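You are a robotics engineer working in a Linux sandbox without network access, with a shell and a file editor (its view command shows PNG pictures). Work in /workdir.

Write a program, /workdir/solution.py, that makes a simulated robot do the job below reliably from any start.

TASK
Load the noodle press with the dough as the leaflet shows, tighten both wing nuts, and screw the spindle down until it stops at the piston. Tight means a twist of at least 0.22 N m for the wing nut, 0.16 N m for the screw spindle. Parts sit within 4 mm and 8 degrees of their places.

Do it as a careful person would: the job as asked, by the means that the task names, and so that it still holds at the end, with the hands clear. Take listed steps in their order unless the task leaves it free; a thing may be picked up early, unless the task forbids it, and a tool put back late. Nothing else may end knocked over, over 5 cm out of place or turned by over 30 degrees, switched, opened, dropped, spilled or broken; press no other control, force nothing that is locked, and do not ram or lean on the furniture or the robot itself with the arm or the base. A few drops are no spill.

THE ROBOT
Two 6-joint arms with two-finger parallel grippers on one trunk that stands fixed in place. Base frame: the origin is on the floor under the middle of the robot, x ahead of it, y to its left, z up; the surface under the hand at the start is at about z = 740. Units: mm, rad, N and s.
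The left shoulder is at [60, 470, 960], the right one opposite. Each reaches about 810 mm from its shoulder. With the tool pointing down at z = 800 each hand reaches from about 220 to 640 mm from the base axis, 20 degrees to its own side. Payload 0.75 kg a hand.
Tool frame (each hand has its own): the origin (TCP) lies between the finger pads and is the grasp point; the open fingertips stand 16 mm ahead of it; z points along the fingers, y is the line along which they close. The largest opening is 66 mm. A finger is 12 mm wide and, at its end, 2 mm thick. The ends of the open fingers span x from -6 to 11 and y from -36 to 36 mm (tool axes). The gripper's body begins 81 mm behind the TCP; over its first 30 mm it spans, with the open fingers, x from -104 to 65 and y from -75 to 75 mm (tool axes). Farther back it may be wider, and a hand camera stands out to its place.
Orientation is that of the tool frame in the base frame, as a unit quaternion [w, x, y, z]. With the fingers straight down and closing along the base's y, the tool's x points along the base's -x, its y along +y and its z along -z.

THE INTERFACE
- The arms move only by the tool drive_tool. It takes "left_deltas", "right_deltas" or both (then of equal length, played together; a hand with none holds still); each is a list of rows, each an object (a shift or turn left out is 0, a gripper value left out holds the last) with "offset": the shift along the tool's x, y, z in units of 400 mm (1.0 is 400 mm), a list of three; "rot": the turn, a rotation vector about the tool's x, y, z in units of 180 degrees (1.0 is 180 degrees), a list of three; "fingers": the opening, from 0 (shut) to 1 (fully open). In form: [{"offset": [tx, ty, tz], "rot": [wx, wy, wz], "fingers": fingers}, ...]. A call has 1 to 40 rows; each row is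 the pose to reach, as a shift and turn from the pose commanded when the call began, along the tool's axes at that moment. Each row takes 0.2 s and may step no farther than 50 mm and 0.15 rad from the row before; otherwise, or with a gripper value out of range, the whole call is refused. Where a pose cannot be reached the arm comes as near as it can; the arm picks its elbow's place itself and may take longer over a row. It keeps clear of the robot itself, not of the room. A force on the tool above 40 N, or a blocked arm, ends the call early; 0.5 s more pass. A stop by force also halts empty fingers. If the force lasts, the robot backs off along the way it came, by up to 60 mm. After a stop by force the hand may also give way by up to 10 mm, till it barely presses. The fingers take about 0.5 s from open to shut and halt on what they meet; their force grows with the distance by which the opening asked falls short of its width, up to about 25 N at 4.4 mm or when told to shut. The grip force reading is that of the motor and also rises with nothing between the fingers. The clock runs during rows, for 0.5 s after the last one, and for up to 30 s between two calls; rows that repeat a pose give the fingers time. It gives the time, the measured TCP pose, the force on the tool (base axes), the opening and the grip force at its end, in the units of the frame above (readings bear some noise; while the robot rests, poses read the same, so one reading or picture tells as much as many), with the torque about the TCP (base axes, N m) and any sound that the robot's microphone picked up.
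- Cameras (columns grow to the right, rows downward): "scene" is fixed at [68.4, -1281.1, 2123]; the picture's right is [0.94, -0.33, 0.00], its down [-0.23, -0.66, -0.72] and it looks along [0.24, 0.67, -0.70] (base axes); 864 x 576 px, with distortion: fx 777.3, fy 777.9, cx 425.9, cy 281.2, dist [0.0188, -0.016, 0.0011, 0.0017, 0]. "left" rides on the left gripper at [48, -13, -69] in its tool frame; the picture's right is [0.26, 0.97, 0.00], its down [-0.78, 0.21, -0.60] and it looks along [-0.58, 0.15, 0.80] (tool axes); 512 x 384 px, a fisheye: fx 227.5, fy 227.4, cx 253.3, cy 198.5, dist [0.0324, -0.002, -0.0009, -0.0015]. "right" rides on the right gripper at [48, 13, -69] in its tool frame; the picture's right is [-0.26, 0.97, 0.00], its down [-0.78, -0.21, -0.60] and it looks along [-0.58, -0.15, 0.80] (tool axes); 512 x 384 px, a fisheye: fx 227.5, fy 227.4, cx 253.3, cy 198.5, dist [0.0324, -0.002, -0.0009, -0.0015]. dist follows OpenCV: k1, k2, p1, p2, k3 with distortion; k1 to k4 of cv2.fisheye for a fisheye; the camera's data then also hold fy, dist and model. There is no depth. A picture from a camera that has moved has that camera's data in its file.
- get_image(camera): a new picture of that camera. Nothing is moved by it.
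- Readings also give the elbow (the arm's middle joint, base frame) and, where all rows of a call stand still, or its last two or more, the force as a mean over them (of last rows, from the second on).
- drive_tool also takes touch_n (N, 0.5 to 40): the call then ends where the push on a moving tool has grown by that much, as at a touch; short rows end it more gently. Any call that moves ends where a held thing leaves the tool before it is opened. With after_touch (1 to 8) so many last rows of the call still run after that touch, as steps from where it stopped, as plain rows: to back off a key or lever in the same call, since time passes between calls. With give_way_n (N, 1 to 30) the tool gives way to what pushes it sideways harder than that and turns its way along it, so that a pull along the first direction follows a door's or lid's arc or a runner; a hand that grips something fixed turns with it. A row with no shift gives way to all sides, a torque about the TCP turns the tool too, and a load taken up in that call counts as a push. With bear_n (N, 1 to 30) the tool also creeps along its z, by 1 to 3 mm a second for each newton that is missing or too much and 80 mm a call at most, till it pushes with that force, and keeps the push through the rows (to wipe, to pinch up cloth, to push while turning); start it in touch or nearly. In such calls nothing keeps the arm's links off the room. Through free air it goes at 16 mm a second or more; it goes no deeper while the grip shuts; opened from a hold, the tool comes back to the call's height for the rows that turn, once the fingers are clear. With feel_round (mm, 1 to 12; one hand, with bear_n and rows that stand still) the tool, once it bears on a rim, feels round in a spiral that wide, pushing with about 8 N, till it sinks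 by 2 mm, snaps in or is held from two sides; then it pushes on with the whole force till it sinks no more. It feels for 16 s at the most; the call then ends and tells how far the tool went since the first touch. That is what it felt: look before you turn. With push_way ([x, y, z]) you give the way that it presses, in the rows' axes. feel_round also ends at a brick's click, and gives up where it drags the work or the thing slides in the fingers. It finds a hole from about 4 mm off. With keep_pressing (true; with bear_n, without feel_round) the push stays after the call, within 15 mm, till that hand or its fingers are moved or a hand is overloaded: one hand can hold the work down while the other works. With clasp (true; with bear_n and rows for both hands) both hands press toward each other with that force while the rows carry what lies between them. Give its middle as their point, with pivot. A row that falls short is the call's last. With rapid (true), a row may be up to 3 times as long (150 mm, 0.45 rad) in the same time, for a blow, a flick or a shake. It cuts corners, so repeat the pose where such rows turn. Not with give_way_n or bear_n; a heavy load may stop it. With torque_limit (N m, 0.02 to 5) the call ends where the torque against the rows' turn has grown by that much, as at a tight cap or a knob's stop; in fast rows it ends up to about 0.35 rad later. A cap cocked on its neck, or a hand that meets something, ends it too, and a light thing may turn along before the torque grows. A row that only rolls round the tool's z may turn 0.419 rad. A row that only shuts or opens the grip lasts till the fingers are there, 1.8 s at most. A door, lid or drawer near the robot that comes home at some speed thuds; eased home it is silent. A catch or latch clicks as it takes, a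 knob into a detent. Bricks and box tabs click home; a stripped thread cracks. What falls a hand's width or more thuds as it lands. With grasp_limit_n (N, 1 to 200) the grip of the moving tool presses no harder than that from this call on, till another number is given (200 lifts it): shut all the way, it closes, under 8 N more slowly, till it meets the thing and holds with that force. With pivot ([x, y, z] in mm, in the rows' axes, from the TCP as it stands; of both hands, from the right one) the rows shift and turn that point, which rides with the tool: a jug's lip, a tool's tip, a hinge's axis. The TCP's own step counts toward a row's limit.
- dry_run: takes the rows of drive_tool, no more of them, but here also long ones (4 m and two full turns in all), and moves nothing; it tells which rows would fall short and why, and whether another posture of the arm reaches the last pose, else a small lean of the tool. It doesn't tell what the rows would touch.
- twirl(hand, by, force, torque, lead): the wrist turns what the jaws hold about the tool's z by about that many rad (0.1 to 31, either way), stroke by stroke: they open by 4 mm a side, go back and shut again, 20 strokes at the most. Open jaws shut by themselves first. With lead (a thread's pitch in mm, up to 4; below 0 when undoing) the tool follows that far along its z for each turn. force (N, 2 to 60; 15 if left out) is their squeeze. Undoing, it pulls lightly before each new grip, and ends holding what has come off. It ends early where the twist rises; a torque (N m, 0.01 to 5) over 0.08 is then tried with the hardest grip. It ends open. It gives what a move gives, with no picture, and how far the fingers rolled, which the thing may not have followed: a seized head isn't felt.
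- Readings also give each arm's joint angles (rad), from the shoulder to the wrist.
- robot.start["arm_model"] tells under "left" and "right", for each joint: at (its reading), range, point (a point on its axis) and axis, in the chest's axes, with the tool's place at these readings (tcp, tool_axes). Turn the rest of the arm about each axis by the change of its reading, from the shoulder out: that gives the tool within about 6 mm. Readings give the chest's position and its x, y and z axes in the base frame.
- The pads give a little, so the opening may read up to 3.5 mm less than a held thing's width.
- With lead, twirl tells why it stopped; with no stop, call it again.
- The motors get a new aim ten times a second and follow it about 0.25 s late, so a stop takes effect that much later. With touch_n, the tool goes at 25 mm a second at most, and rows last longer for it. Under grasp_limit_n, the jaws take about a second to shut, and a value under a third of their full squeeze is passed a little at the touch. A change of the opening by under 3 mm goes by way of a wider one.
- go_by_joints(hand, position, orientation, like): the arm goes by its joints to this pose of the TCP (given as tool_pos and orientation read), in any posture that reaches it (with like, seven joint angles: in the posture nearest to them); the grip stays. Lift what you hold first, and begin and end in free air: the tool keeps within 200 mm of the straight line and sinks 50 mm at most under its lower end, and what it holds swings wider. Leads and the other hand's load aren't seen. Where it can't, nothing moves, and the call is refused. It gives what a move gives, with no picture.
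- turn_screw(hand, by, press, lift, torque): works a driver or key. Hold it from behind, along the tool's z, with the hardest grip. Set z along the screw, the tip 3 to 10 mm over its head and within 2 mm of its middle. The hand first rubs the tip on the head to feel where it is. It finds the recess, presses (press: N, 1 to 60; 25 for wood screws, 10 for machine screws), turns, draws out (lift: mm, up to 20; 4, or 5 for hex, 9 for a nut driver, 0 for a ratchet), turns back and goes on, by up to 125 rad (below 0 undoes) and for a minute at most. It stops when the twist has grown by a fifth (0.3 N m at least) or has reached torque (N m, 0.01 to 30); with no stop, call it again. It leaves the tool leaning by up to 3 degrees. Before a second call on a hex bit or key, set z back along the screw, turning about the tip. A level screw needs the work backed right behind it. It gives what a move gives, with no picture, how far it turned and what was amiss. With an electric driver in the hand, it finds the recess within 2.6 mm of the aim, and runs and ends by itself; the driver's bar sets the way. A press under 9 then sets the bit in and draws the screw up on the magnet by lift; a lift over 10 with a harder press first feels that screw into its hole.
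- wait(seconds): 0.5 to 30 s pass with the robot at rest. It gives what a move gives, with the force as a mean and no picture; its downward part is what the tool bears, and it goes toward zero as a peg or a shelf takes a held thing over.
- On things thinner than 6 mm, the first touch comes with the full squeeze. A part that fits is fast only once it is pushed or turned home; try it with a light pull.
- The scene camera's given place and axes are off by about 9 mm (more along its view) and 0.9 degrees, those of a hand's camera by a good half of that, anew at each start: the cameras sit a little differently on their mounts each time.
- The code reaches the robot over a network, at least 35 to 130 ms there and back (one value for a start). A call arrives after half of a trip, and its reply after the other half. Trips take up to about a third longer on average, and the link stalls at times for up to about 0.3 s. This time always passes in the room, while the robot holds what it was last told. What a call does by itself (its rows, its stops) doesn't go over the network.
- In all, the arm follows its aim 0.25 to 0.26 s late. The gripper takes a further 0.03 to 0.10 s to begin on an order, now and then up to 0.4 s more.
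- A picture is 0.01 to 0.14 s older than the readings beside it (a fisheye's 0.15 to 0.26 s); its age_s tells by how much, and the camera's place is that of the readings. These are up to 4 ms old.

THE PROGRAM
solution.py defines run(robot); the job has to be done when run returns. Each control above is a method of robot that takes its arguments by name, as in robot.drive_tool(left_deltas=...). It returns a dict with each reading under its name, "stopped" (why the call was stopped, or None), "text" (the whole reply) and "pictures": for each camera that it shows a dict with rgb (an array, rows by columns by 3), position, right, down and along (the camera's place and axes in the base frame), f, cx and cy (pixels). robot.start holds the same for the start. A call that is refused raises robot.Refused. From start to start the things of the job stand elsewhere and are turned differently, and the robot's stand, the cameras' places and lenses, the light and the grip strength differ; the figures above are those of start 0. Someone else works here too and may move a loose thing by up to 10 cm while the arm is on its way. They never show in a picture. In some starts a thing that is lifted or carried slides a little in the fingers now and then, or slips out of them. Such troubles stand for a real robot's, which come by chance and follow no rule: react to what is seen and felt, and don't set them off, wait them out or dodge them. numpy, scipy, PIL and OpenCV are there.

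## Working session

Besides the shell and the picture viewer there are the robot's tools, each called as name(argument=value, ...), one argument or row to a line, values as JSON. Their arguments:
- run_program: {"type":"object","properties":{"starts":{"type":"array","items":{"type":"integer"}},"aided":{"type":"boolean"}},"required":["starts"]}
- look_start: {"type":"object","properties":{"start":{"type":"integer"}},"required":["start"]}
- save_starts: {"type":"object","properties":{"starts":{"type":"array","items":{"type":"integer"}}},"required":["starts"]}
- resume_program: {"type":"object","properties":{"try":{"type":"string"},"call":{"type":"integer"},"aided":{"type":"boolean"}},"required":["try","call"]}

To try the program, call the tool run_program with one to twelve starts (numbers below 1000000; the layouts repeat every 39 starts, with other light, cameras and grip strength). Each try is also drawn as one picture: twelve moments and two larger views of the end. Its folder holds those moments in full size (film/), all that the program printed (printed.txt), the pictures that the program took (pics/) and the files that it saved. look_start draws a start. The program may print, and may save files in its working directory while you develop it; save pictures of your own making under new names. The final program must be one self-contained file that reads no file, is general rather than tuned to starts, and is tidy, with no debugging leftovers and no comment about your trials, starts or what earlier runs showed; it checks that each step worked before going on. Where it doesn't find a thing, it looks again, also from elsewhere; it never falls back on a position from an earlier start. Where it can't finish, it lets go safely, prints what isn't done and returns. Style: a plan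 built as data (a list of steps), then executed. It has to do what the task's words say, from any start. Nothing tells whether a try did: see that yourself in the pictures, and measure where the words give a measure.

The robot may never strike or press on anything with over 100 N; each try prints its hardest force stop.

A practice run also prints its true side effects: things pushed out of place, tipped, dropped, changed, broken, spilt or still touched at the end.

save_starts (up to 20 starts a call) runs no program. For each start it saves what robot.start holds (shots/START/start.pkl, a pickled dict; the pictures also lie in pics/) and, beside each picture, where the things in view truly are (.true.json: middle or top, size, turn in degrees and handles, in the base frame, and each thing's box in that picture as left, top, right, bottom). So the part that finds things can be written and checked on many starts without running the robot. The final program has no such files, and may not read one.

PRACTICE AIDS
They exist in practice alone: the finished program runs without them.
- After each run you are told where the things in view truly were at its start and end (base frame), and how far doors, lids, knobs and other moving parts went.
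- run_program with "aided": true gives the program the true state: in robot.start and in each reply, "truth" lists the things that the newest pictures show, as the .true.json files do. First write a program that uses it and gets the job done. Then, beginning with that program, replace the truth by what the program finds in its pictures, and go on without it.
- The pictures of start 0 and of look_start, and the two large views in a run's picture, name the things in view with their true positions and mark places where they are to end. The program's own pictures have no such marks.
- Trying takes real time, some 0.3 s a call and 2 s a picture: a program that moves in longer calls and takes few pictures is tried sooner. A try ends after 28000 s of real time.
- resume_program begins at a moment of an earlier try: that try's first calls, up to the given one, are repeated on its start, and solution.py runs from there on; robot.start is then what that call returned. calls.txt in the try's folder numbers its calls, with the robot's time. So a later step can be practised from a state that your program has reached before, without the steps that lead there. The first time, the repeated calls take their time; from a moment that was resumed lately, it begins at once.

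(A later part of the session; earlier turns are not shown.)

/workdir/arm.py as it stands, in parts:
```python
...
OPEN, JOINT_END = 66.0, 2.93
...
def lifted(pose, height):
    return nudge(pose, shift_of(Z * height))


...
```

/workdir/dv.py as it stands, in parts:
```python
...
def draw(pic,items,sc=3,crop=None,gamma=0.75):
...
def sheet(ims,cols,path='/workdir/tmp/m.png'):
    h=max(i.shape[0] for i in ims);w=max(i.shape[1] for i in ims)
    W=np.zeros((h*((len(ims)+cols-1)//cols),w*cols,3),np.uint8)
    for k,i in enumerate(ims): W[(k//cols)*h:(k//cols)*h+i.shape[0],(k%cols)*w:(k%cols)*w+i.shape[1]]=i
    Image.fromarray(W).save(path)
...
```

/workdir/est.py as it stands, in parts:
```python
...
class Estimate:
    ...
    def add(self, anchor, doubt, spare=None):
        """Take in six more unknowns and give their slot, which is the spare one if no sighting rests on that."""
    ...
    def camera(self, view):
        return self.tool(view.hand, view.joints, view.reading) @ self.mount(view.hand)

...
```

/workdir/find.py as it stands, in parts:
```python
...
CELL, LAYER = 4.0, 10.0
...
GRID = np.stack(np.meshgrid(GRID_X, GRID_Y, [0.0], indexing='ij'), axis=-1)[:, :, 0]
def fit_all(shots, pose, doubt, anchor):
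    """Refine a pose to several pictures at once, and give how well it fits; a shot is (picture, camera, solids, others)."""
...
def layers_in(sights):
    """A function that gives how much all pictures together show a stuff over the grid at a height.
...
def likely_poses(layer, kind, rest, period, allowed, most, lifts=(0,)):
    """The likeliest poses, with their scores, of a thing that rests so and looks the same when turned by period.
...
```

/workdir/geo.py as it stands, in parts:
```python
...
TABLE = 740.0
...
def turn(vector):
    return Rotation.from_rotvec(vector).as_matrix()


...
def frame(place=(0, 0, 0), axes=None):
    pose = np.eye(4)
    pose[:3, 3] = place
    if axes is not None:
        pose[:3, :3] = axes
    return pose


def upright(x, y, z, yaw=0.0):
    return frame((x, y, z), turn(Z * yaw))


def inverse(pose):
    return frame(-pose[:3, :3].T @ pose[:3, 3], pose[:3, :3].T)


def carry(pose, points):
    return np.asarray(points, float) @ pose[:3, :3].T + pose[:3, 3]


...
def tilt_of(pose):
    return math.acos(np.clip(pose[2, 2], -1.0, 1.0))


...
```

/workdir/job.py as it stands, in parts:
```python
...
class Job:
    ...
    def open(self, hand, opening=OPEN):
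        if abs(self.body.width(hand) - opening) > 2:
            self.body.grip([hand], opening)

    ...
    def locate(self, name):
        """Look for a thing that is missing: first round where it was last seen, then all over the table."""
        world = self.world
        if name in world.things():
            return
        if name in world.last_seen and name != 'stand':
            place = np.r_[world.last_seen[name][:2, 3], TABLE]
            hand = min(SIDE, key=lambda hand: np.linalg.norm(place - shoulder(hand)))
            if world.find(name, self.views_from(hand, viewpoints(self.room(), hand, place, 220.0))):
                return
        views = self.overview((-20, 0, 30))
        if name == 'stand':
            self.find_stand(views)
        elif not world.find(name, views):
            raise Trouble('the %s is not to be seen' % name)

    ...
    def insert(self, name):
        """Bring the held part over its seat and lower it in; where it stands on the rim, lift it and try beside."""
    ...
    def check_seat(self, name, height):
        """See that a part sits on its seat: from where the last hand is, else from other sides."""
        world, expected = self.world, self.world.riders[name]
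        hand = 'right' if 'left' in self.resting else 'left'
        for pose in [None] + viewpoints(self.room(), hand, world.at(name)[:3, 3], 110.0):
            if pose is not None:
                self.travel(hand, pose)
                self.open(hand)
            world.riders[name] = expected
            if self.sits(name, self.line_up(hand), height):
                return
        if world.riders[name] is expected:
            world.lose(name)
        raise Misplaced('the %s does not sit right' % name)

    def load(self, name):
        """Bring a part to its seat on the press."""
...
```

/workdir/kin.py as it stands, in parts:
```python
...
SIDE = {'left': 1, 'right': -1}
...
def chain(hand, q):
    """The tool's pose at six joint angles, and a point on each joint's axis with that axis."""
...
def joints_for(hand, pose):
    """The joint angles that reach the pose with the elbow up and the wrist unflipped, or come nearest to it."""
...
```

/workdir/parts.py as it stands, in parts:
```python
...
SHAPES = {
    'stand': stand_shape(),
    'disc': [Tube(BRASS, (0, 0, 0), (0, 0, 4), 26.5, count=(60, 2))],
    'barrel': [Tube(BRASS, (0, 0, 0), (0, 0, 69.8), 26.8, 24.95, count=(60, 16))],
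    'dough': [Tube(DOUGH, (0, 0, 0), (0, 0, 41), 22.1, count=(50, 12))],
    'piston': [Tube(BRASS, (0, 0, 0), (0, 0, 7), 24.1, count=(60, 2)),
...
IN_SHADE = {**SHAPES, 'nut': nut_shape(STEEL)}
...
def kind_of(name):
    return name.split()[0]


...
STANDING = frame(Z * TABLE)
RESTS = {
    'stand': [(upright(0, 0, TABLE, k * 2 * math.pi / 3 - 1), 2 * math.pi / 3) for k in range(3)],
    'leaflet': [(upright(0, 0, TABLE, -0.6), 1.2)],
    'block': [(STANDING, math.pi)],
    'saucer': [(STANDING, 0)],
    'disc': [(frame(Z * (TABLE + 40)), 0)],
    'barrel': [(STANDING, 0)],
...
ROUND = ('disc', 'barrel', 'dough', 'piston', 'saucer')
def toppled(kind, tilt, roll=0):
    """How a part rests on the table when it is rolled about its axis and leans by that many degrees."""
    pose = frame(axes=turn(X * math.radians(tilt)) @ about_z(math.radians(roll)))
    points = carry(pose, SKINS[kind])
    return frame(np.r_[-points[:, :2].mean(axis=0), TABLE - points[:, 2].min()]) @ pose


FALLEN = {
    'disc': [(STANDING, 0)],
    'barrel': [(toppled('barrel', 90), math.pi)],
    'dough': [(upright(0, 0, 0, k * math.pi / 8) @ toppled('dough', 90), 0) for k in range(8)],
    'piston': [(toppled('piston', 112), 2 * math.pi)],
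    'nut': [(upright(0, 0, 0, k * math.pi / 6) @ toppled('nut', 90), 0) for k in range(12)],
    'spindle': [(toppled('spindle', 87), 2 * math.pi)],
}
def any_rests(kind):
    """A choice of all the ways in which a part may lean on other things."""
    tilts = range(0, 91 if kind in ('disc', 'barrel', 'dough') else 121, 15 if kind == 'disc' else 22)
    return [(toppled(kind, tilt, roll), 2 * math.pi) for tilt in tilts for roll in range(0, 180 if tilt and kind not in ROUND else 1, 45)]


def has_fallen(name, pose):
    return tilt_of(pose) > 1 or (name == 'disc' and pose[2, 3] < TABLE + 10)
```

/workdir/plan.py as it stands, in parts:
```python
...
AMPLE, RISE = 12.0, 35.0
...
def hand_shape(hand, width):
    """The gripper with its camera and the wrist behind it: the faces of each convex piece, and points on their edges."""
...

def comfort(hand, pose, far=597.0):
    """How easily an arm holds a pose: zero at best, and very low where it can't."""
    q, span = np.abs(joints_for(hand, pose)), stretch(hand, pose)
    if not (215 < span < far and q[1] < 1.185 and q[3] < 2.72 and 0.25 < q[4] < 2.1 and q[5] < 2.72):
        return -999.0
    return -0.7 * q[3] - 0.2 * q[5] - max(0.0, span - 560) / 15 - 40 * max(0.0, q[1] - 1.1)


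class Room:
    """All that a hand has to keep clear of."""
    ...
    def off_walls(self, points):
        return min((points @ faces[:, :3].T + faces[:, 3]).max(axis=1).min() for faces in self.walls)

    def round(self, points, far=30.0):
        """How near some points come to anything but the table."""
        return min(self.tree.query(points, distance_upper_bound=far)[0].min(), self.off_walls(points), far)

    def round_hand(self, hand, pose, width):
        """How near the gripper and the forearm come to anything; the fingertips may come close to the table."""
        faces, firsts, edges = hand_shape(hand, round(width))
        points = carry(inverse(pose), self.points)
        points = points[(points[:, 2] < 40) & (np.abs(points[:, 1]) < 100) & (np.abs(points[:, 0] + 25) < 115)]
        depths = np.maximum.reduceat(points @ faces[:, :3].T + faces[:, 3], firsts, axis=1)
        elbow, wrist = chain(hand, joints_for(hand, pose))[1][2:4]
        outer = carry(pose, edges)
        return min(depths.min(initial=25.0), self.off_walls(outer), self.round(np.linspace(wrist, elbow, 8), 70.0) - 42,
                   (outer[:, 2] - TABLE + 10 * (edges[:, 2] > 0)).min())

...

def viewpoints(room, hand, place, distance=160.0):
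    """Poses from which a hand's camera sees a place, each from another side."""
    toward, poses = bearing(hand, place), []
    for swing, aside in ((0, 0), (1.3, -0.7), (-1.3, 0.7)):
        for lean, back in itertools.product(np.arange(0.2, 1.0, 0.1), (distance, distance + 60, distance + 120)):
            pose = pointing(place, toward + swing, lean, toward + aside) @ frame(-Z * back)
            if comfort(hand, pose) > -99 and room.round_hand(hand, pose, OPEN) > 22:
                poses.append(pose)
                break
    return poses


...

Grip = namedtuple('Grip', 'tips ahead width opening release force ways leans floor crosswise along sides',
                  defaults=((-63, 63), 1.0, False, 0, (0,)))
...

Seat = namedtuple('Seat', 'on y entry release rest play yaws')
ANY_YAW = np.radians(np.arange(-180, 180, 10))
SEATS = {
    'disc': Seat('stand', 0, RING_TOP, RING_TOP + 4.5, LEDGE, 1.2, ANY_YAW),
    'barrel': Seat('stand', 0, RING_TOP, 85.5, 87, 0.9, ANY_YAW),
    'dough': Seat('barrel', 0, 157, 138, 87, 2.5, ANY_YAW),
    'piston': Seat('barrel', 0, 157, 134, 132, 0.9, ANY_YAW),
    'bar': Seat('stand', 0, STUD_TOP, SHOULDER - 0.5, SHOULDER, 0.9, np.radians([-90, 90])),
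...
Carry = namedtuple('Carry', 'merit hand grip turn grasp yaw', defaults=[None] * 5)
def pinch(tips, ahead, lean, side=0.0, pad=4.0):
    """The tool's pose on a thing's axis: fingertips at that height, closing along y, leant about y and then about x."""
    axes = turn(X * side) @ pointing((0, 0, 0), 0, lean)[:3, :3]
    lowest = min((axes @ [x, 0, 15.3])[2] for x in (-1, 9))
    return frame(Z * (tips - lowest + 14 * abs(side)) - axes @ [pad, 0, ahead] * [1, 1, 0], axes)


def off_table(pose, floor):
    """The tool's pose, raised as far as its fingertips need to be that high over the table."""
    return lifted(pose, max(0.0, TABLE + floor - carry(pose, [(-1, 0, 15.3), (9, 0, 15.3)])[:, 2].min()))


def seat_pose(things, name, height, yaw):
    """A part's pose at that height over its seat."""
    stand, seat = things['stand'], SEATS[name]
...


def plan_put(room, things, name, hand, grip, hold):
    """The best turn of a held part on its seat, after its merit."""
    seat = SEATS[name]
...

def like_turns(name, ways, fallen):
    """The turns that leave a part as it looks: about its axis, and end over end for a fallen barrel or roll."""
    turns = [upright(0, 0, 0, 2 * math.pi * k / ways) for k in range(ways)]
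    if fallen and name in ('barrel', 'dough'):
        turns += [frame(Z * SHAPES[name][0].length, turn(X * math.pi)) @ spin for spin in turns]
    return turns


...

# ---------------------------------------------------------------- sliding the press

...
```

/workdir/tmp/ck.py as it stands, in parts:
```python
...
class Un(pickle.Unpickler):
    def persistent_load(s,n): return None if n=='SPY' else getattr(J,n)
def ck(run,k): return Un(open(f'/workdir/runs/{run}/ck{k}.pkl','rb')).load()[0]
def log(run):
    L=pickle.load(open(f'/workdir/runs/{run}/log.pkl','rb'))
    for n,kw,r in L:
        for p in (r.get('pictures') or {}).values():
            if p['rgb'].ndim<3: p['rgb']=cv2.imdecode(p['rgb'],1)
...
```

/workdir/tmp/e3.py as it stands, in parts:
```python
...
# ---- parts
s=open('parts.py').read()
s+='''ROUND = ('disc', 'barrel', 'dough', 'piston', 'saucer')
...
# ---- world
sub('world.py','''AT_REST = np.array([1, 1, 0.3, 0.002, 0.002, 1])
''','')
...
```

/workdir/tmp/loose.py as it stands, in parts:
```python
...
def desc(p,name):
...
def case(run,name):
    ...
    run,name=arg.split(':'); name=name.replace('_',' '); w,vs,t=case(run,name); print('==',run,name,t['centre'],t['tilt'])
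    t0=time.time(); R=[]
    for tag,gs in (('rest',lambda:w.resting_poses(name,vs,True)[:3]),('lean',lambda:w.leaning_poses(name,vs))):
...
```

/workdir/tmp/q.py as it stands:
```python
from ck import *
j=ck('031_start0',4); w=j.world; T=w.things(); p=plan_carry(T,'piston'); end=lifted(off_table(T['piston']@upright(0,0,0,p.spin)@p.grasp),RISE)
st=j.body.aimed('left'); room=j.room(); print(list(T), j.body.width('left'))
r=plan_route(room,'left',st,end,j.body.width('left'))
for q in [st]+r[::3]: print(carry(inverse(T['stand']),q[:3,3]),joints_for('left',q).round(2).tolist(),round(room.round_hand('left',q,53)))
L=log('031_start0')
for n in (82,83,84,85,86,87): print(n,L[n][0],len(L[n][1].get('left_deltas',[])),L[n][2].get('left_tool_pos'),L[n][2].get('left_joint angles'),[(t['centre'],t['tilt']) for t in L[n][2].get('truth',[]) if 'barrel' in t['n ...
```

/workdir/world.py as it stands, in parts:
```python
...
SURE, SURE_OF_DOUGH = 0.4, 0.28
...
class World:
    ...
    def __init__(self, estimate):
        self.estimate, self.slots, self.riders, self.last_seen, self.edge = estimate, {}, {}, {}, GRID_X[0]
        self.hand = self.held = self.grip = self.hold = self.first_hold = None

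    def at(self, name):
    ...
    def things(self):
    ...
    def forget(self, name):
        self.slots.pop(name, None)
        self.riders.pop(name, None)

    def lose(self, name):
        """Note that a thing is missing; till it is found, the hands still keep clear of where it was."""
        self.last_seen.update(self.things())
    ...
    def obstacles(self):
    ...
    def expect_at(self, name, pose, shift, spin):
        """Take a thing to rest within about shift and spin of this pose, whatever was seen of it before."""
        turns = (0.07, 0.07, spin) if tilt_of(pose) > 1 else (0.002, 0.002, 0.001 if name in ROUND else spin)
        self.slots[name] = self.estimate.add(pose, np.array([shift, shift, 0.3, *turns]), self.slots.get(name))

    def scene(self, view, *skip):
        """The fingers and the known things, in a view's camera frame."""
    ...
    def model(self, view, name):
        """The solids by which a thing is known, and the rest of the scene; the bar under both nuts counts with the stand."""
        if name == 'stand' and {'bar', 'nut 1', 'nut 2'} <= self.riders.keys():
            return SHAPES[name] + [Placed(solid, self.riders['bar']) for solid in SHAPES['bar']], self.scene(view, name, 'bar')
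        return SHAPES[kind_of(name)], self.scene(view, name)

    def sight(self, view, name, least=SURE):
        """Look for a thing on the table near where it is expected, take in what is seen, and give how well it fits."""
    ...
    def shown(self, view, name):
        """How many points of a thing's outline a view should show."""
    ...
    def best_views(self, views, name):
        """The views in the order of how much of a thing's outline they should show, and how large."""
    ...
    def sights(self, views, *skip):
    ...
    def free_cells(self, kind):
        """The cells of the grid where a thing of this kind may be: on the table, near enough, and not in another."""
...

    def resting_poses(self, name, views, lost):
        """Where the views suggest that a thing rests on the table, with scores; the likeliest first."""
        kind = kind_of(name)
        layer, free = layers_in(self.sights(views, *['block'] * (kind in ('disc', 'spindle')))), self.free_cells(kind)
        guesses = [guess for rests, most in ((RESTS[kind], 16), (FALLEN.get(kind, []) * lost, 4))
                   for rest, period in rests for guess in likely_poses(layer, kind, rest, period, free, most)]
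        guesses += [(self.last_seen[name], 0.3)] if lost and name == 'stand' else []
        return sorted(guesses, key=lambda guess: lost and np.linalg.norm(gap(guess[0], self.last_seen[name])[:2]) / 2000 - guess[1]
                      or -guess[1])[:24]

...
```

```bash
cd /workdir && python3 - <<'E'
import sys
sys.path.insert(0,'tmp'); from sub import sub
s=open('world.py').read()
a=s.index('    def resting_poses(self')
s=s[:a]+'''    def standing_poses(self, name, views):
        """Where the views suggest that a thing stands, each with its score; the likeliest first."""
        kind = kind_of(name)
        layer = layers_in(self.sights(views, *['block'] * (kind in ('disc', 'spindle'))))
        guesses = [guess for rest, period in RESTS[kind] for guess in likely_poses(layer, kind, rest, period, self.free_cells(kind), 16)]
        guesses += [(self.last_seen[name], 0.3)] if name == 'stand' and name in self.last_seen else []
        return sorted(guesses, key=lambda guess: -guess[1])[:16]

    def fallen_poses(self, name, views):
        """Where the views suggest that a lost part lies: anywhere on the table, or on other things near its last place."""
        kind, last = kind_of(name), self.last_seen[name][:2, 3]
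        layer = layers_in(self.sights(views, 'block', 'saucer', *['stand'] * (kind not in ('nut', 'spindle'))))
        top = 200 if np.linalg.norm(self.obstacles()['stand'][:2, 3] - last) < 110 else 40
        for rests, cells, lifts in ((FALLEN[kind], self.free_cells(kind), [0]),
                                    (any_rests(kind), np.linalg.norm(GRID[..., :2] - last, axis=-1) < 110, np.arange(0, top, LAYER))):
            guesses = [guess for rest, period in rests for guess in likely_poses(layer, kind, rest, period, cells, 3, lifts)]
            for pose, score in sorted(guesses, key=lambda guess: np.linalg.norm(guess[0][:2, 3] - last) / 2000 - guess[1])[:20]:
                self.expect_at(name, pose, 3, 0.08)
                shots = [(view.picture, self.estimate.camera(view), IN_SHADE[kind], self.scene(view, name))
                         for view in self.best_views(views, name)[:4]]
                for _ in range(3):
                    pose, _ = fit_all(shots, pose, np.repeat([6, 0.15], 3), pose)
                yield pose, score

    def find(self, name, views, checks=None):
        """Search for a thing in some views and prove it in the checks; gives whether it was found."""
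        checks, lost = checks or views, name in self.last_seen

        def suppose(pose, fallen):
            self.fallen |= {name} if fallen else set()
            self.expect_at(name, pose, *((0.7, 0.015) if fallen else (10 if name == 'leaflet' else 3, 0.08)))
            return self.best_views(checks, name)[:5 if lost else 3]

        self.forget(name)
        best, found, guesses = SURE + 0.15, None, [(*guess, False) for guess in self.standing_poses(name, views)]
        more = ((*guess, True) for guess in self.fallen_poses(name, views)) if lost and kind_of(name) in FALLEN else ()
        for pose, score, fallen in itertools.chain(guesses, more):
            share = np.mean([self.sight(view, name, 1) for view in suppose(pose, fallen)])
            self.forget(name)
            if share + 0.5 * score > best and share > SURE * lost:
                best, found = share + 0.5 * score, (pose, fallen)
            if share > (0.85 if lost else 0.7):
                break
        for view in suppose(*found)[:3] if found else ():
            self.sight(view, name)
        return bool(found)
'''
open('world.py','w').write(s)
sub('world.py',"""        self.hand = self.held = self.grip = self.hold = self.first_hold = None
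""","""        self.fallen, self.hand, self.held, self.grip, self.hold, self.first_hold = set(), None, None, None, None, None
""")
sub('world.py',"""        self.riders.pop(name, None)

    def lose""","""        self.riders.pop(name, None)
        self.fallen.discard(name)

    def lose""")
sub('world.py',"""        turns = (0.07, 0.07, spin) if tilt_of(pose) > 1 else (0.002, 0.002, 0.001 if name in ROUND else spin)
        self.slots[name] = self.estimate.add(pose, np.array([shift, shift, 0.3, *turns]), self.slots.get(name))""",
"""        doubt = (shift / 2, spin, spin, spin) if name in self.fallen else (0.3, 0.002, 0.002, 0.001 if name in ROUND else spin)
        self.slots[name] = self.estimate.add(pose, np.array([shift, shift, *doubt]), self.slots.get(name))""")
sub('world.py',"""        return SHAPES[kind_of(name)], self.scene(view, name)""","""        return (IN_SHADE if name in self.fallen else SHAPES)[kind_of(name)], self.scene(view, name)""")
sub('parts.py','''

def has_fallen(name, pose):
    return tilt_of(pose) > 1 or (name == 'disc' and pose[2, 3] < TABLE + 10)
''','')
sub('parts.py',"""    'disc': [(frame(Z * (TABLE + 40)), 0)],""","""    'disc': [(frame(Z * (TABLE + 40)), 0)],""")
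sub('parts.py',"""    'piston': [(toppled('piston', 112), 2 * math.pi)],
""","""    'piston': [(toppled('piston', 112), 2 * math.pi)],
    'bar': [(toppled('bar', 90), 2 * math.pi)],
""")
s=open('plan.py').read()
a=s.index('Grip = namedtuple'); b=s.index('Seat = namedtuple')
s=s[:a]+'''# Heights are those of the fingertips over a part's foot; cost is how much less a grip is liked.
Grip = namedtuple('Grip', 'tips ahead width opening release force ways leans floor cost along crosswise sides',
                  defaults=((-63, 63), 1.0, 0, 0, False, (0,)))
GRIPS = {
    'disc': [Grip(-3, 11.5, 53, 66, 63, 200, 24, (-49, 35), -1.5),
             Grip(-1, 11.5, 48, 62, 63, 200, 24, (-49, 35), cost=5, along=12)],
    'barrel': [Grip(50, 8, 53.6, 66, 62, 200, 24, (-77, 77))],
    'dough': [Grip(29, 8, 44, 62, 53, 15, 24, (-77, 77))],
    'piston': [Grip(27, 8, 17.8, 42, 28, 200, 24, (-77, 77))],
    'bar': [Grip(2, 11, 25, 46, 38, 200, 2)],
    'nut': [Grip(3, 10, 17.7, 40, 34, 200, 2), Grip(9, 10, 39, 56, 52, 15, 2, (-77, 77), 0.0, 9, crosswise=True)],
    'spindle': [Grip(68, 6, 18, 44, 34, 200, 2), Grip(72, 6, 12.8, 40, 30, 200, 2, cost=6.5, along=26, sides=range(-18, 19, 6)),
                Grip(33, 8, 12, 34, 28, 200, 2, (-77, 77), cost=14, crosswise=True)],
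}

'''+s[b:]
a=s.index('def like_turns'); b=s.index('# ---------------------------------------------------------------- sliding')
s=s[:a]+'''def like_turns(name, ways):
    """The turns that leave a part as it looks: about its axis, and for some end over end."""
    turns = [upright(0, 0, 0, 2 * math.pi * k / ways) for k in range(ways)]
    if name in ('disc', 'barrel', 'dough'):
        turns += [frame(Z * SHAPES[name][0].length, turn(X * math.pi)) @ spin for spin in turns]
    return turns


def plan_carry(things, name, least=-16.0, hands=tuple(SIDE), to_seat=True):
    """The hand and the grasp that leave the most room where a part is taken and where it goes, with the least lean."""
    room, best = Room(things, name), Carry(least)
    options = [(grip.cost + abs(lean) / 12 + 1.5 * (lean > 10) + abs(side) / 2.5, math.radians(lean), math.radians(side), grip)
               for grip in GRIPS[kind_of(name)] for lean in range(grip.leans[0], grip.leans[1] + 1, 7) for side in grip.sides]
    for (cost, lean, side, grip), hand in itertools.product(sorted(options, key=lambda option: option[0]), hands):
        if AMPLE - cost < best.merit + 0.5:
            break
        turns = like_turns(name, grip.ways)
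        grasp = upright(-np.sign(lean) * grip.along, 0, 0, grip.crosswise * math.pi / 2) @ pinch(grip.tips, grip.ahead, lean, side)
        takes = [off_table(things[name] @ like @ grasp, grip.floor) for like in turns]
        merits = np.array([room.merit(hand, [pose, lifted(pose, RISE)], grip.opening)
                           if pose[2, 2] < -0.3 and abs(pose[2, 1]) < 0.5 else -999 for pose in takes])
        if merits.max() > max(best.merit + cost, 0):
            if to_seat:
                merit, yaw = plan_put(room, things, name, hand, grip, inverse(grasp))
                roll = joints_for(hand, seat_pose(things, name, SEATS[name].entry, yaw) @ grasp)[5]
            else:
                merit, yaw, roll = min(over_table(hand, STANDING @ grasp, OPEN), AMPLE + 6) - 6, 0.0, 0.0
            k = np.argmax(merits - [0.5 * abs(joints_for(hand, pose)[5] - roll) + 20 * abs(pose[2, 1]) for pose in takes])
            if min(merit, merits[k]) > max(best.merit + cost, 0):
                best = Carry(min(merit, merits[k]) - cost, hand, grip, turns[k], grasp, yaw)
    return best


'''+s[b:]
open('plan.py','w').write(s)
sub('plan.py','''def comfort(hand''','''def over_table(hand, pose, width):
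    """How near the gripper comes to the table, its fingertips counting as 10 mm shorter."""
    edges = hand_shape(hand, round(width))[2]
    return (carry(pose, edges)[:, 2] - TABLE + 10 * (edges[:, 2] > 0)).min()


def comfort(hand''')
sub('plan.py','''        outer = carry(pose, edges)
        return min(depths.min(initial=25.0), self.off_walls(outer), self.round(np.linspace(wrist, elbow, 8), 70.0) - 42,
                   (outer[:, 2] - TABLE + 10 * (edges[:, 2] > 0)).min())''','''        return min(depths.min(initial=25.0), self.off_walls(carry(pose, edges)), over_table(hand, pose, width),
                   self.round(np.linspace(wrist, elbow, 8), 70.0) - 42)''')
sub('plan.py','''def viewpoints(room, hand, place, distance=160.0):''','''def viewpoints(room, hand, place, distance, least_lean):''')
sub('plan.py','''        for lean, back in itertools.product(np.arange(0.2, 1.0, 0.1), (distance, distance + 60, distance + 120)):''','''        leans = sorted(np.arange(0.2, 1.0, 0.1), key=lambda lean: abs(lean - least_lean))
        for lean, back in itertools.product(leans, (distance, distance + 60, distance + 120)):''')
sub('plan.py',"distance, least_lean):","distance, best_lean):"); sub('plan.py',"abs(lean - least_lean)","abs(lean - best_lean)")
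sub('job.py',"viewpoints(self.room(), hand, place, 220.0)","viewpoints(self.room(), hand, place, 220.0, 0.42)")
sub('job.py',"world.at(name)[:3, 3], 110.0)","world.at(name)[:3, 3], 110.0, 0.2)")
E
python3 - <<'E'
import re
s=open('/workdir/tmp/loose.py').read()
a=s.index("    t0=time.time()")
s=s[:a]+'''    t0=time.time(); w.fallen=set(); ok=w.find(name,vs); print('   found',ok and desc(w.at(name),name),name in w.fallen,ok and [round(w.sight(v,name,1),2) for v in vs],f'{time.time()-t0:.0f}s')
    if ok:
        from p import desc as d2
        print('   plan',d2(plan_carry(w.things(),name)),d2(plan_carry(w.things(),name,to_seat=False)))
'''
open('/workdir/tmp/loose.py','w').write(s)
E
cd /workdir; python3 tmp/loose.py 039_start89:disc 040_start5:disc 040_start7:disc 039_start105:nut_1 040_start5:spindle > tmp/a.txt 2>&1 & python3 tmp/loose.py 040_start7:spindle 040_start11:spindle 040_start3:spindle 040_start17:spindle 040_start17:bar 040_start17:piston > tmp/b.txt 2>&1; wait; cat tmp/a.txt tmp/b.txt; for r in 55 66 71; do grep -n "RECOVER\|STEP\|find disc" runs/036_start$r/trace.txt | head -12|cut -c1-120; grep "disc p" runs/036_start$r/trace.txt | tail -3 | cut -c1-150; done
```

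```text
Traceback (most recent call last):
  File "/workdir/tmp/loose.py", line 18, in <module>
    run,name=arg.split(':'); name=name.replace('_',' '); w,vs,t=case(run,name); print('==',run,name,t['centre'],t['tilt'])
                                                                ~~~~^^^^^^^^^^
  File "/workdir/tmp/loose.py", line 12, in case
    k,a,b,near=CASES[run]; w=ck(run,k).world; w.forget(name); w.last_seen[name]=upright(*near,TABLE); t=[t for t in V[a].truth if name in t['name']][0]
                                              ~~~~~~~~^^^^^^
  File "/workdir/world.py", line 36, in forget
    self.fallen.discard(name)
    ^^^^^^^^^^^
AttributeError: 'World' object has no attribute 'fallen'
== 040_start7 spindle [643.0, 140.0, 798.0] 24
   found [646.37 132.3  798.32] tilt 25 True [0.71, 0.73, 0.77] 29s
Traceback (most recent call last):
  File "/workdir/tmp/loose.py", line 22, in <module>
    print('   plan',d2(plan_carry(w.things(),name)),d2(plan_carry(w.things(),name,to_seat=False)))
                       ~~~~~~~~~~^^^^^^^^^^^^^^^^^
  File "/workdir/plan.py", line 221, in plan_carry
    merit, yaw = plan_put(room, things, name, hand, grip, inverse(grasp))
                 ~~~~~~~~^^^^^^^^^^^^^^^^^^^^^^^^^^^^^^^^^^^^^^^^^^^^^^^^
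  File "/workdir/plan.py", line 194, in plan_put
    return max((room.merit(hand, [seat_pose(things, name, height, yaw) @ inverse(hold) for height in heights],
  File "/workdir/plan.py", line 194, in <genexpr>
    return max((room.merit(hand, [seat_pose(things, name, height, yaw) @ inverse(hold) for height in heights],
                                  ~~~~~~~~~^^^^^^^^^^^^^^^^^^^^^^^^^^^
  File "/workdir/plan.py", line 186, in seat_pose
    x, y, _ = carry(inverse(stand), things[seat.on][:3, 3])
                                    ~~~~~~^^^^^^^^^
KeyError: 'bar'
1:#0 t0 STEP 0 find where the cameras sit on the hands
4:#4 t2 STEP 1 find the press and its parts
29:#33 t50  find disc True
62:#33 t50 STEP 2 lay the disc in the ring
87:#63 t125 RECOVER the disc does not sit right
102:#82 t162 RECOVER the disc is not where it was
103:#88 t175  find disc False
104:#120 t221  find disc False
105:#120 t221 RECOVER the disc is not to be seen
106:#126 t235  find disc False
110:#158 t281  find disc True
114:#161 t289 RECOVER the disc is not where it was
#158 t281   sight disc p59 0.26 [474.  -68.6] -0.0 d [0. 0.] TRUE [467.0, -79.0] z76.0 yaw102.0 tilt23
#160 t288   sight disc p60 0.13 [474.  -68.6] 60.0 d [0. 0.] TRUE [467.0, -79.0] z76.0 yaw102.0 tilt23
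#160 t288   sight disc p60 0.12 [474.  -68.6] 60.0 d [0. 0.] TRUE [467.0, -79.0] z76.0 yaw102.0 tilt23
1:#0 t0 STEP 0 find where the cameras sit on the hands
4:#4 t2 STEP 1 find the press and its parts
29:#33 t50  find disc True
62:#33 t50 STEP 2 lay the disc in the ring
88:#62 t129 RECOVER the disc does not sit right
97:#70 t145 RECOVER there is no room to take hold of the disc
106:#78 t162 RECOVER there is no room to take hold of the disc
115:#86 t178 RECOVER there is no room to take hold of the disc
#89 t182   rider disc p37 0.43 0.42 0.59 MOVED d [-0.5 -1.1  1.1 -1.3 -0.3  0.1] [-6.1 -1.6 70.7] tilt 4.7 TRUE [514.0, -79.0] z68.0 yaw137.0 tilt39
#91 t186   rider disc p38 0.0 0.0 0.0 NONE tilt 4.4 TRUE [514.0, -79.0] z68.0 yaw137.0 tilt39
#93 t192   rider disc p39 0.53 0.48 0.48  d [-0.1 -0.  -0.2 -0.   0.   0. ] [-5.7 -0.5 69.4] tilt 4.5 TRUE [514.0, -79.0] z68.0 yaw137.0 tilt39
1:#0 t0 STEP 0 find where the cameras sit on the hands
4:#4 t2 STEP 1 find the press and its parts
29:#33 t51  find disc True
62:#33 t51 STEP 2 lay the disc in the ring
70:#45 t106 RECOVER stopped in row 6 (left hand): the held thing left the tool; the commanded pose is now the measured o
79:#60 t138  find disc False
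80:#85 t179  find disc False
81:#85 t179 RECOVER the disc is not to be seen
82:#92 t197  find disc False
83:#117 t238  find disc False
84:#117 t238 RECOVER the disc is not to be seen
85:#124 t256  find disc False
#181 t357   sight disc p81 0.49 [537.7 100.2] 0.0 d [-2.3  0.2] TRUE [520.0, 119.0] z69.0 yaw180.0 tilt93
#181 t357   sight disc p81 0.49 [536.1  95.4] -0.0 d [-1.5 -4.8] TRUE [520.0, 119.0] z69.0 yaw180.0 tilt93
#181 t357   sight disc p81 0.05 [536.1  95.4] -0.0 d [0. 0.] TRUE [520.0, 119.0] z69.0 yaw180.0 tilt93
```

```bash
cd /workdir && python3 - <<'E'
s=open('/workdir/tmp/ck.py').read()
s=s.replace("def ck(run,k): return Un(open(f'/workdir/runs/{run}/ck{k}.pkl','rb')).load()[0]","""def ck(run,k):
    j=Un(open(f'/workdir/runs/{run}/ck{k}.pkl','rb')).load()[0]
    for a,v in (('fallen',set()),('last_seen',{})):
        if not hasattr(j.world,a): setattr(j.world,a,v)
    return j""")
open('/workdir/tmp/ck.py','w').write(s)
s=open('/workdir/tmp/loose.py').read()
s=s.replace("        print('   plan',d2(plan_carry(w.things(),name))","""        T=w.things()
        if name=='spindle':
            T['stand']=upright(370,-100,TABLE); T={k:T[k] for k in ('stand','spindle','block','saucer') if k in T}; T['bar']=T['stand']@upright(0,0,181,math.pi/2)
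        if name=='piston': T['barrel']=T['stand']@upright(0,0,87)
        print('   plan',d2(plan_carry(T,name))""").replace("d2(plan_carry(w.things(),name,to_seat=False))","d2(plan_carry(T,name,to_seat=False))")
s=s.replace("CASES={","CASES={'036_start55':(2,34,37,(470,-80)),'036_start66':(2,36,39,(514,-80)),'036_start71':(2,23,26,(520,120)),")
s=s.replace("if name in t['name']]","if kind_of(name) in t['name']]")
open('/workdir/tmp/loose.py','w').write(s)
E
for r in 55 71; do sed -n '70,104p' runs/036_start$r/trace.txt | grep -o "^#[0-9]* \| p[0-9]* \|RECOVER.*\|find.*" | tr '\n' ' '; echo; done; python3 tmp/loose.py 039_start89:disc 040_start5:disc 040_start7:disc 039_start105:nut_1 040_start5:spindle 036_start66:disc > tmp/a.txt 2>&1 & python3 tmp/loose.py 040_start7:spindle 040_start11:spindle 040_start3:spindle 040_start17:spindle 040_start17:bar 040_start17:piston > tmp/b.txt 2>&1; wait; cat tmp/a.txt tmp/b.txt
```

```text
#44   p18  #44   p18  #45  #46   p19  #46   p19  #47  #48  #49  #50  #53   p20  #53   p20  #56   p21  #56   p21  #59   p22  #59   p22  #62   p23  #62   p23  #63  RECOVER the disc does not sit right #64   p24  #64   p24  #67   p25  #67   p25  #70   p26  #70   p26  #73   p27  #73   p27  #73  #76   p28  #77  #78   p29  #79  #80  #82  RECOVER the disc is not where it was #88  find disc False #120  find disc False 
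#45  RECOVER stopped in row 6 (left hand): the held thing left the tool; the commanded pose is now the measured one #46   p18  #46   p18  #50   p19  #50   p19  #52   p20  #52   p20  #54   p21  #54   p21  #60  find disc False #85  find disc False #85  RECOVER the disc is not to be seen #92  find disc False #117  find disc False #117  RECOVER the disc is not to be seen #124  find disc False #149  find disc False #149  RECOVER the disc is not to be seen #156  find disc False #181   p81  #181   p81  #181   p81  #181  find disc True #181  
== 039_start89 disc [512.0, 280.0, 774.0] 160
   found [507.54 282.17 777.5 ] tilt 21 True [0.86, 0.77, 0.9] 6s
   plan l4/-49 l0/-7
== 040_start5 disc [350.0, 317.0, 749.0] 11
   found [349.87 316.25 748.28] tilt 7 True [0.86, 0.96, 0.96] 2s
   plan l2/-42 l1/0
== 040_start7 disc [525.0, 155.0, 742.0] 180
   found [528.83 151.82 738.54] tilt 3 True [0.79, 0.95, 0.87] 2s
   plan l0/-35H l1/0
== 039_start105 nut 1 [323.0, -256.0, 749.0] 90
   found [ 325.48 -251.2   752.79] tilt 99 True [0.83, 0.83, 0.82] 28s
   plan r-5/0s51 r-11/0s48
== 040_start5 spindle [505.0, 292.0, 810.0] 0
   found [506.8  291.13 810.36] tilt 1 True [0.72, 0.69, 0.72] 34s
   plan l8/-35 l12/0
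== 036_start66 disc [514.0, -79.0, 834.0] 39
   found [519.5  -73.17 835.33] tilt 40 True [0.86, 0.75, 0.87] 17s
   plan NONE NONE
== 040_start7 spindle [643.0, 140.0, 798.0] 24
   found [646.37 132.3  798.32] tilt 25 True [0.71, 0.73, 0.77] 33s
   plan l8/-42 l11/0
== 040_start11 spindle [523.0, 283.0, 772.0] 87
   found [524.31 287.37 781.78] tilt 107 True [0.69, 0.63, 0.7] 35s
   plan l-13/0s56 NONE
== 040_start3 spindle [522.0, 322.0, 810.0] 0
   found [536.01 327.13 812.97] tilt 17 True [0.47, 0.64, 0.58] 33s
   plan l8/-42 l12/0
== 040_start17 spindle [405.0, 205.0, 786.0] 0
   found [441.07 217.4  741.17] tilt 87 True [0.23, 0.6, 0.67] 31s
   plan NONE NONE
== 040_start17 bar [502.0, -288.0, 750.0] 0
   found [ 504.39 -290.24  748.04] tilt 17 True [0.78, 0.74, 0.73] 28s
   plan r2/-21 r4/0
== 040_start17 piston [298.0, -9.0, 762.0] 0
   found [299.75  -7.4  761.98] tilt 0 False [0.87, 0.91, 0.9] 1s
   plan l10/-14 l12/0
```

```bash
cd /workdir && cat > tmp/l2.py <<'E'
from loose import *
for arg in sys.argv[1:]:
    run,name=arg.split(':'); name=name.replace('_',' '); w,vs,t=case(run,name); print('==',run,name,t['centre'],t['tilt']); R=[]
    for tag,gs in ((False,lambda:w.standing_poses(name,vs)),(True,lambda:w.fallen_poses(name,vs))):
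        for k,(p,sc) in enumerate(gs()):
            if tag: w.fallen.add(name)
            w.expect_at(name,p,*((0.7,0.015) if tag else (3,0.08))); sh=[round(w.sight(v,name,1),2) for v in vs]; n=[w.shown(v,name) for v in vs]; w.forget(name)
            R.append((np.mean(sh),f'   {"fall" if tag else "STAND"} {k} {desc(p,name)} sc {sc:.2f} {sh} {n}'))
    R.sort(reverse=True)
    for r in R[:5]+[r for r in R[5:] if 'STAND' in r[1]][:1]: print(r[1])
E
cd tmp; sed -i "s#f'runs/#f'/workdir/runs/#; s#sys.path.insert(0,'tmp')#sys.path.insert(0,'/workdir/tmp')#" loose.py; python3 l2.py 040_start17:spindle 040_start17:bar 039_start105:nut_1 > a.txt 2>&1 & python3 l2.py 040_start11:spindle 040_start3:spindle 040_start7:disc > b.txt 2>&1; wait; cat a.txt b.txt; cd ..; python3 - <<'E'
import sys; sys.path.insert(0,'/workdir/tmp')
from loose import *
ims=[]
for run in ('040_start17','040_start3','040_start11'):
    w,vs,t=case(run,'spindle')
    ims+=[draw(v.picture,[],1.5,(100,40,420,290)) for v in vs]
sheet(ims,3)
E
```

```text
== 040_start17 spindle [405.0, 205.0, 786.0] 0
   fall 0 [440.76 217.86 741.03] tilt 87 sc 0.19 [0.33, 0.59, 0.64] [27, 32, 32]
   fall 6 [476.46 215.47 744.29] tilt 96 sc 0.30 [0.59, 0.26, 0.48] [27, 37, 39]
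   fall 8 [354.5  196.6  784.45] tilt 95 sc 0.26 [0.45, 0.24, 0.47] [128, 123, 114]
   fall 14 [396.3  273.07 759.83] tilt 101 sc 0.27 [0.3, 0.32, 0.47] [100, 95, 43]
   fall 21 [447.66 207.34 746.96] tilt 73 sc 0.21 [0.29, 0.38, 0.4] [89, 84, 83]
   STAND 12 [404. 220. 786.] tilt 0 sc 0.11 [0.34, 0.38, 0.27] [164, 170, 120]
== 040_start17 bar [502.0, -288.0, 750.0] 0
   STAND 0 [ 504. -288.  750.] tilt 0 sc 0.62 [0.77, 0.73, 0.76] [294, 286, 297]
   fall 7 [ 504.4  -290.23  748.07] tilt 16 sc 0.68 [0.79, 0.73, 0.73] [304, 257, 296]
   fall 16 [ 504.38 -290.22  748.16] tilt 17 sc 0.55 [0.78, 0.74, 0.73] [306, 259, 296]
   fall 11 [ 504.33 -290.16  748.26] tilt 16 sc 0.59 [0.79, 0.74, 0.72] [303, 255, 268]
   fall 8 [ 504.4  -290.24  748.07] tilt 17 sc 0.63 [0.78, 0.73, 0.73] [306, 259, 296]
   STAND 5 [ 468. -344.  750.] tilt 0 sc 0.25 [0.24, 0.37, 0.28] [294, 132, 234]
== 039_start105 nut 1 [323.0, -256.0, 749.0] 90
   fall 0 [ 325.51 -251.19  752.66] tilt 99 sc 0.50 [0.83, 0.83, 0.83] [123, 119, 118]
   fall 24 [ 325.49 -251.21  752.8 ] tilt 99 sc 0.52 [0.83, 0.82, 0.82] [123, 119, 118]
   fall 33 [ 325.47 -251.23  752.98] tilt 99 sc 0.50 [0.82, 0.82, 0.82] [122, 119, 118]
   fall 2 [ 325.45 -251.22  752.93] tilt 99 sc 0.49 [0.82, 0.82, 0.81] [123, 119, 118]
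   fall 1 [ 325.47 -251.23  752.98] tilt 99 sc 0.49 [0.82, 0.82, 0.81] [122, 119, 118]
   STAND 0 [ 324. -256.  752.] tilt 0 sc 0.49 [0.26, 0.31, 0.35] [147, 152, 162]
== 040_start11 spindle [523.0, 283.0, 772.0] 87
   fall 12 [521.28 285.92 770.93] tilt 84 sc 0.34 [0.69, 0.69, 0.69] [155, 162, 163]
   fall 9 [524.25 287.33 781.92] tilt 107 sc 0.35 [0.69, 0.66, 0.71] [154, 153, 152]
   fall 17 [523.43 287.05 779.65] tilt 103 sc 0.31 [0.71, 0.65, 0.69] [154, 152, 152]
   fall 7 [521.97 286.   771.97] tilt 88 sc 0.35 [0.66, 0.69, 0.68] [155, 155, 154]
   fall 0 [521.85 285.99 772.01] tilt 88 sc 0.35 [0.66, 0.69, 0.68] [154, 155, 154]
   STAND 1 [512. 284. 786.] tilt 0 sc 0.39 [0.31, 0.18, 0.28] [158, 155, 148]
== 040_start3 spindle [522.0, 322.0, 810.0] 0
   fall 5 [535.95 327.15 812.97] tilt 17 sc 0.30 [0.51, 0.66, 0.57] [143, 147, 138]
   STAND 0 [548. 332. 786.] tilt 0 sc 0.18 [0.46, 0.46, 0.45] [146, 150, 149]
   fall 19 [598.42 300.74 804.82] tilt 91 sc 0.24 [0.49, 0.26, 0.31] [129, 98, 112]
   fall 6 [556.05 329.65 823.57] tilt 47 sc 0.31 [0.21, 0.26, 0.47] [142, 167, 160]
   fall 8 [483.4  376.86 767.37] tilt 68 sc 0.27 [0.39, 0.26, 0.27] [125, 114, 38]
   STAND 7 [572. 336. 786.] tilt 0 sc 0.10 [0.26, 0.33, 0.16] [128, 150, 152]
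== 040_start7 disc [525.0, 155.0, 742.0] 180
   fall 9 [527.63 152.39 740.9 ] tilt 1 sc 0.46 [0.88, 0.97, 0.91] [94, 83, 94]
   fall 6 [527.63 152.39 740.9 ] tilt 1 sc 0.54 [0.88, 0.97, 0.91] [94, 83, 94]
   fall 18 [527.73 152.3  740.62] tilt 1 sc 0.26 [0.85, 0.96, 0.9] [94, 83, 94]
   fall 16 [528.32 152.1  739.51] tilt 2 sc 0.30 [0.79, 0.96, 0.88] [94, 83, 94]
   fall 8 [528.33 152.08 739.44] tilt 2 sc 0.46 [0.79, 0.96, 0.87] [94, 83, 94]
   STAND 0 [504. 160. 782.] tilt 0 sc 0.52 [0.31, 0.33, 0.35] [93, 83, 94]
```

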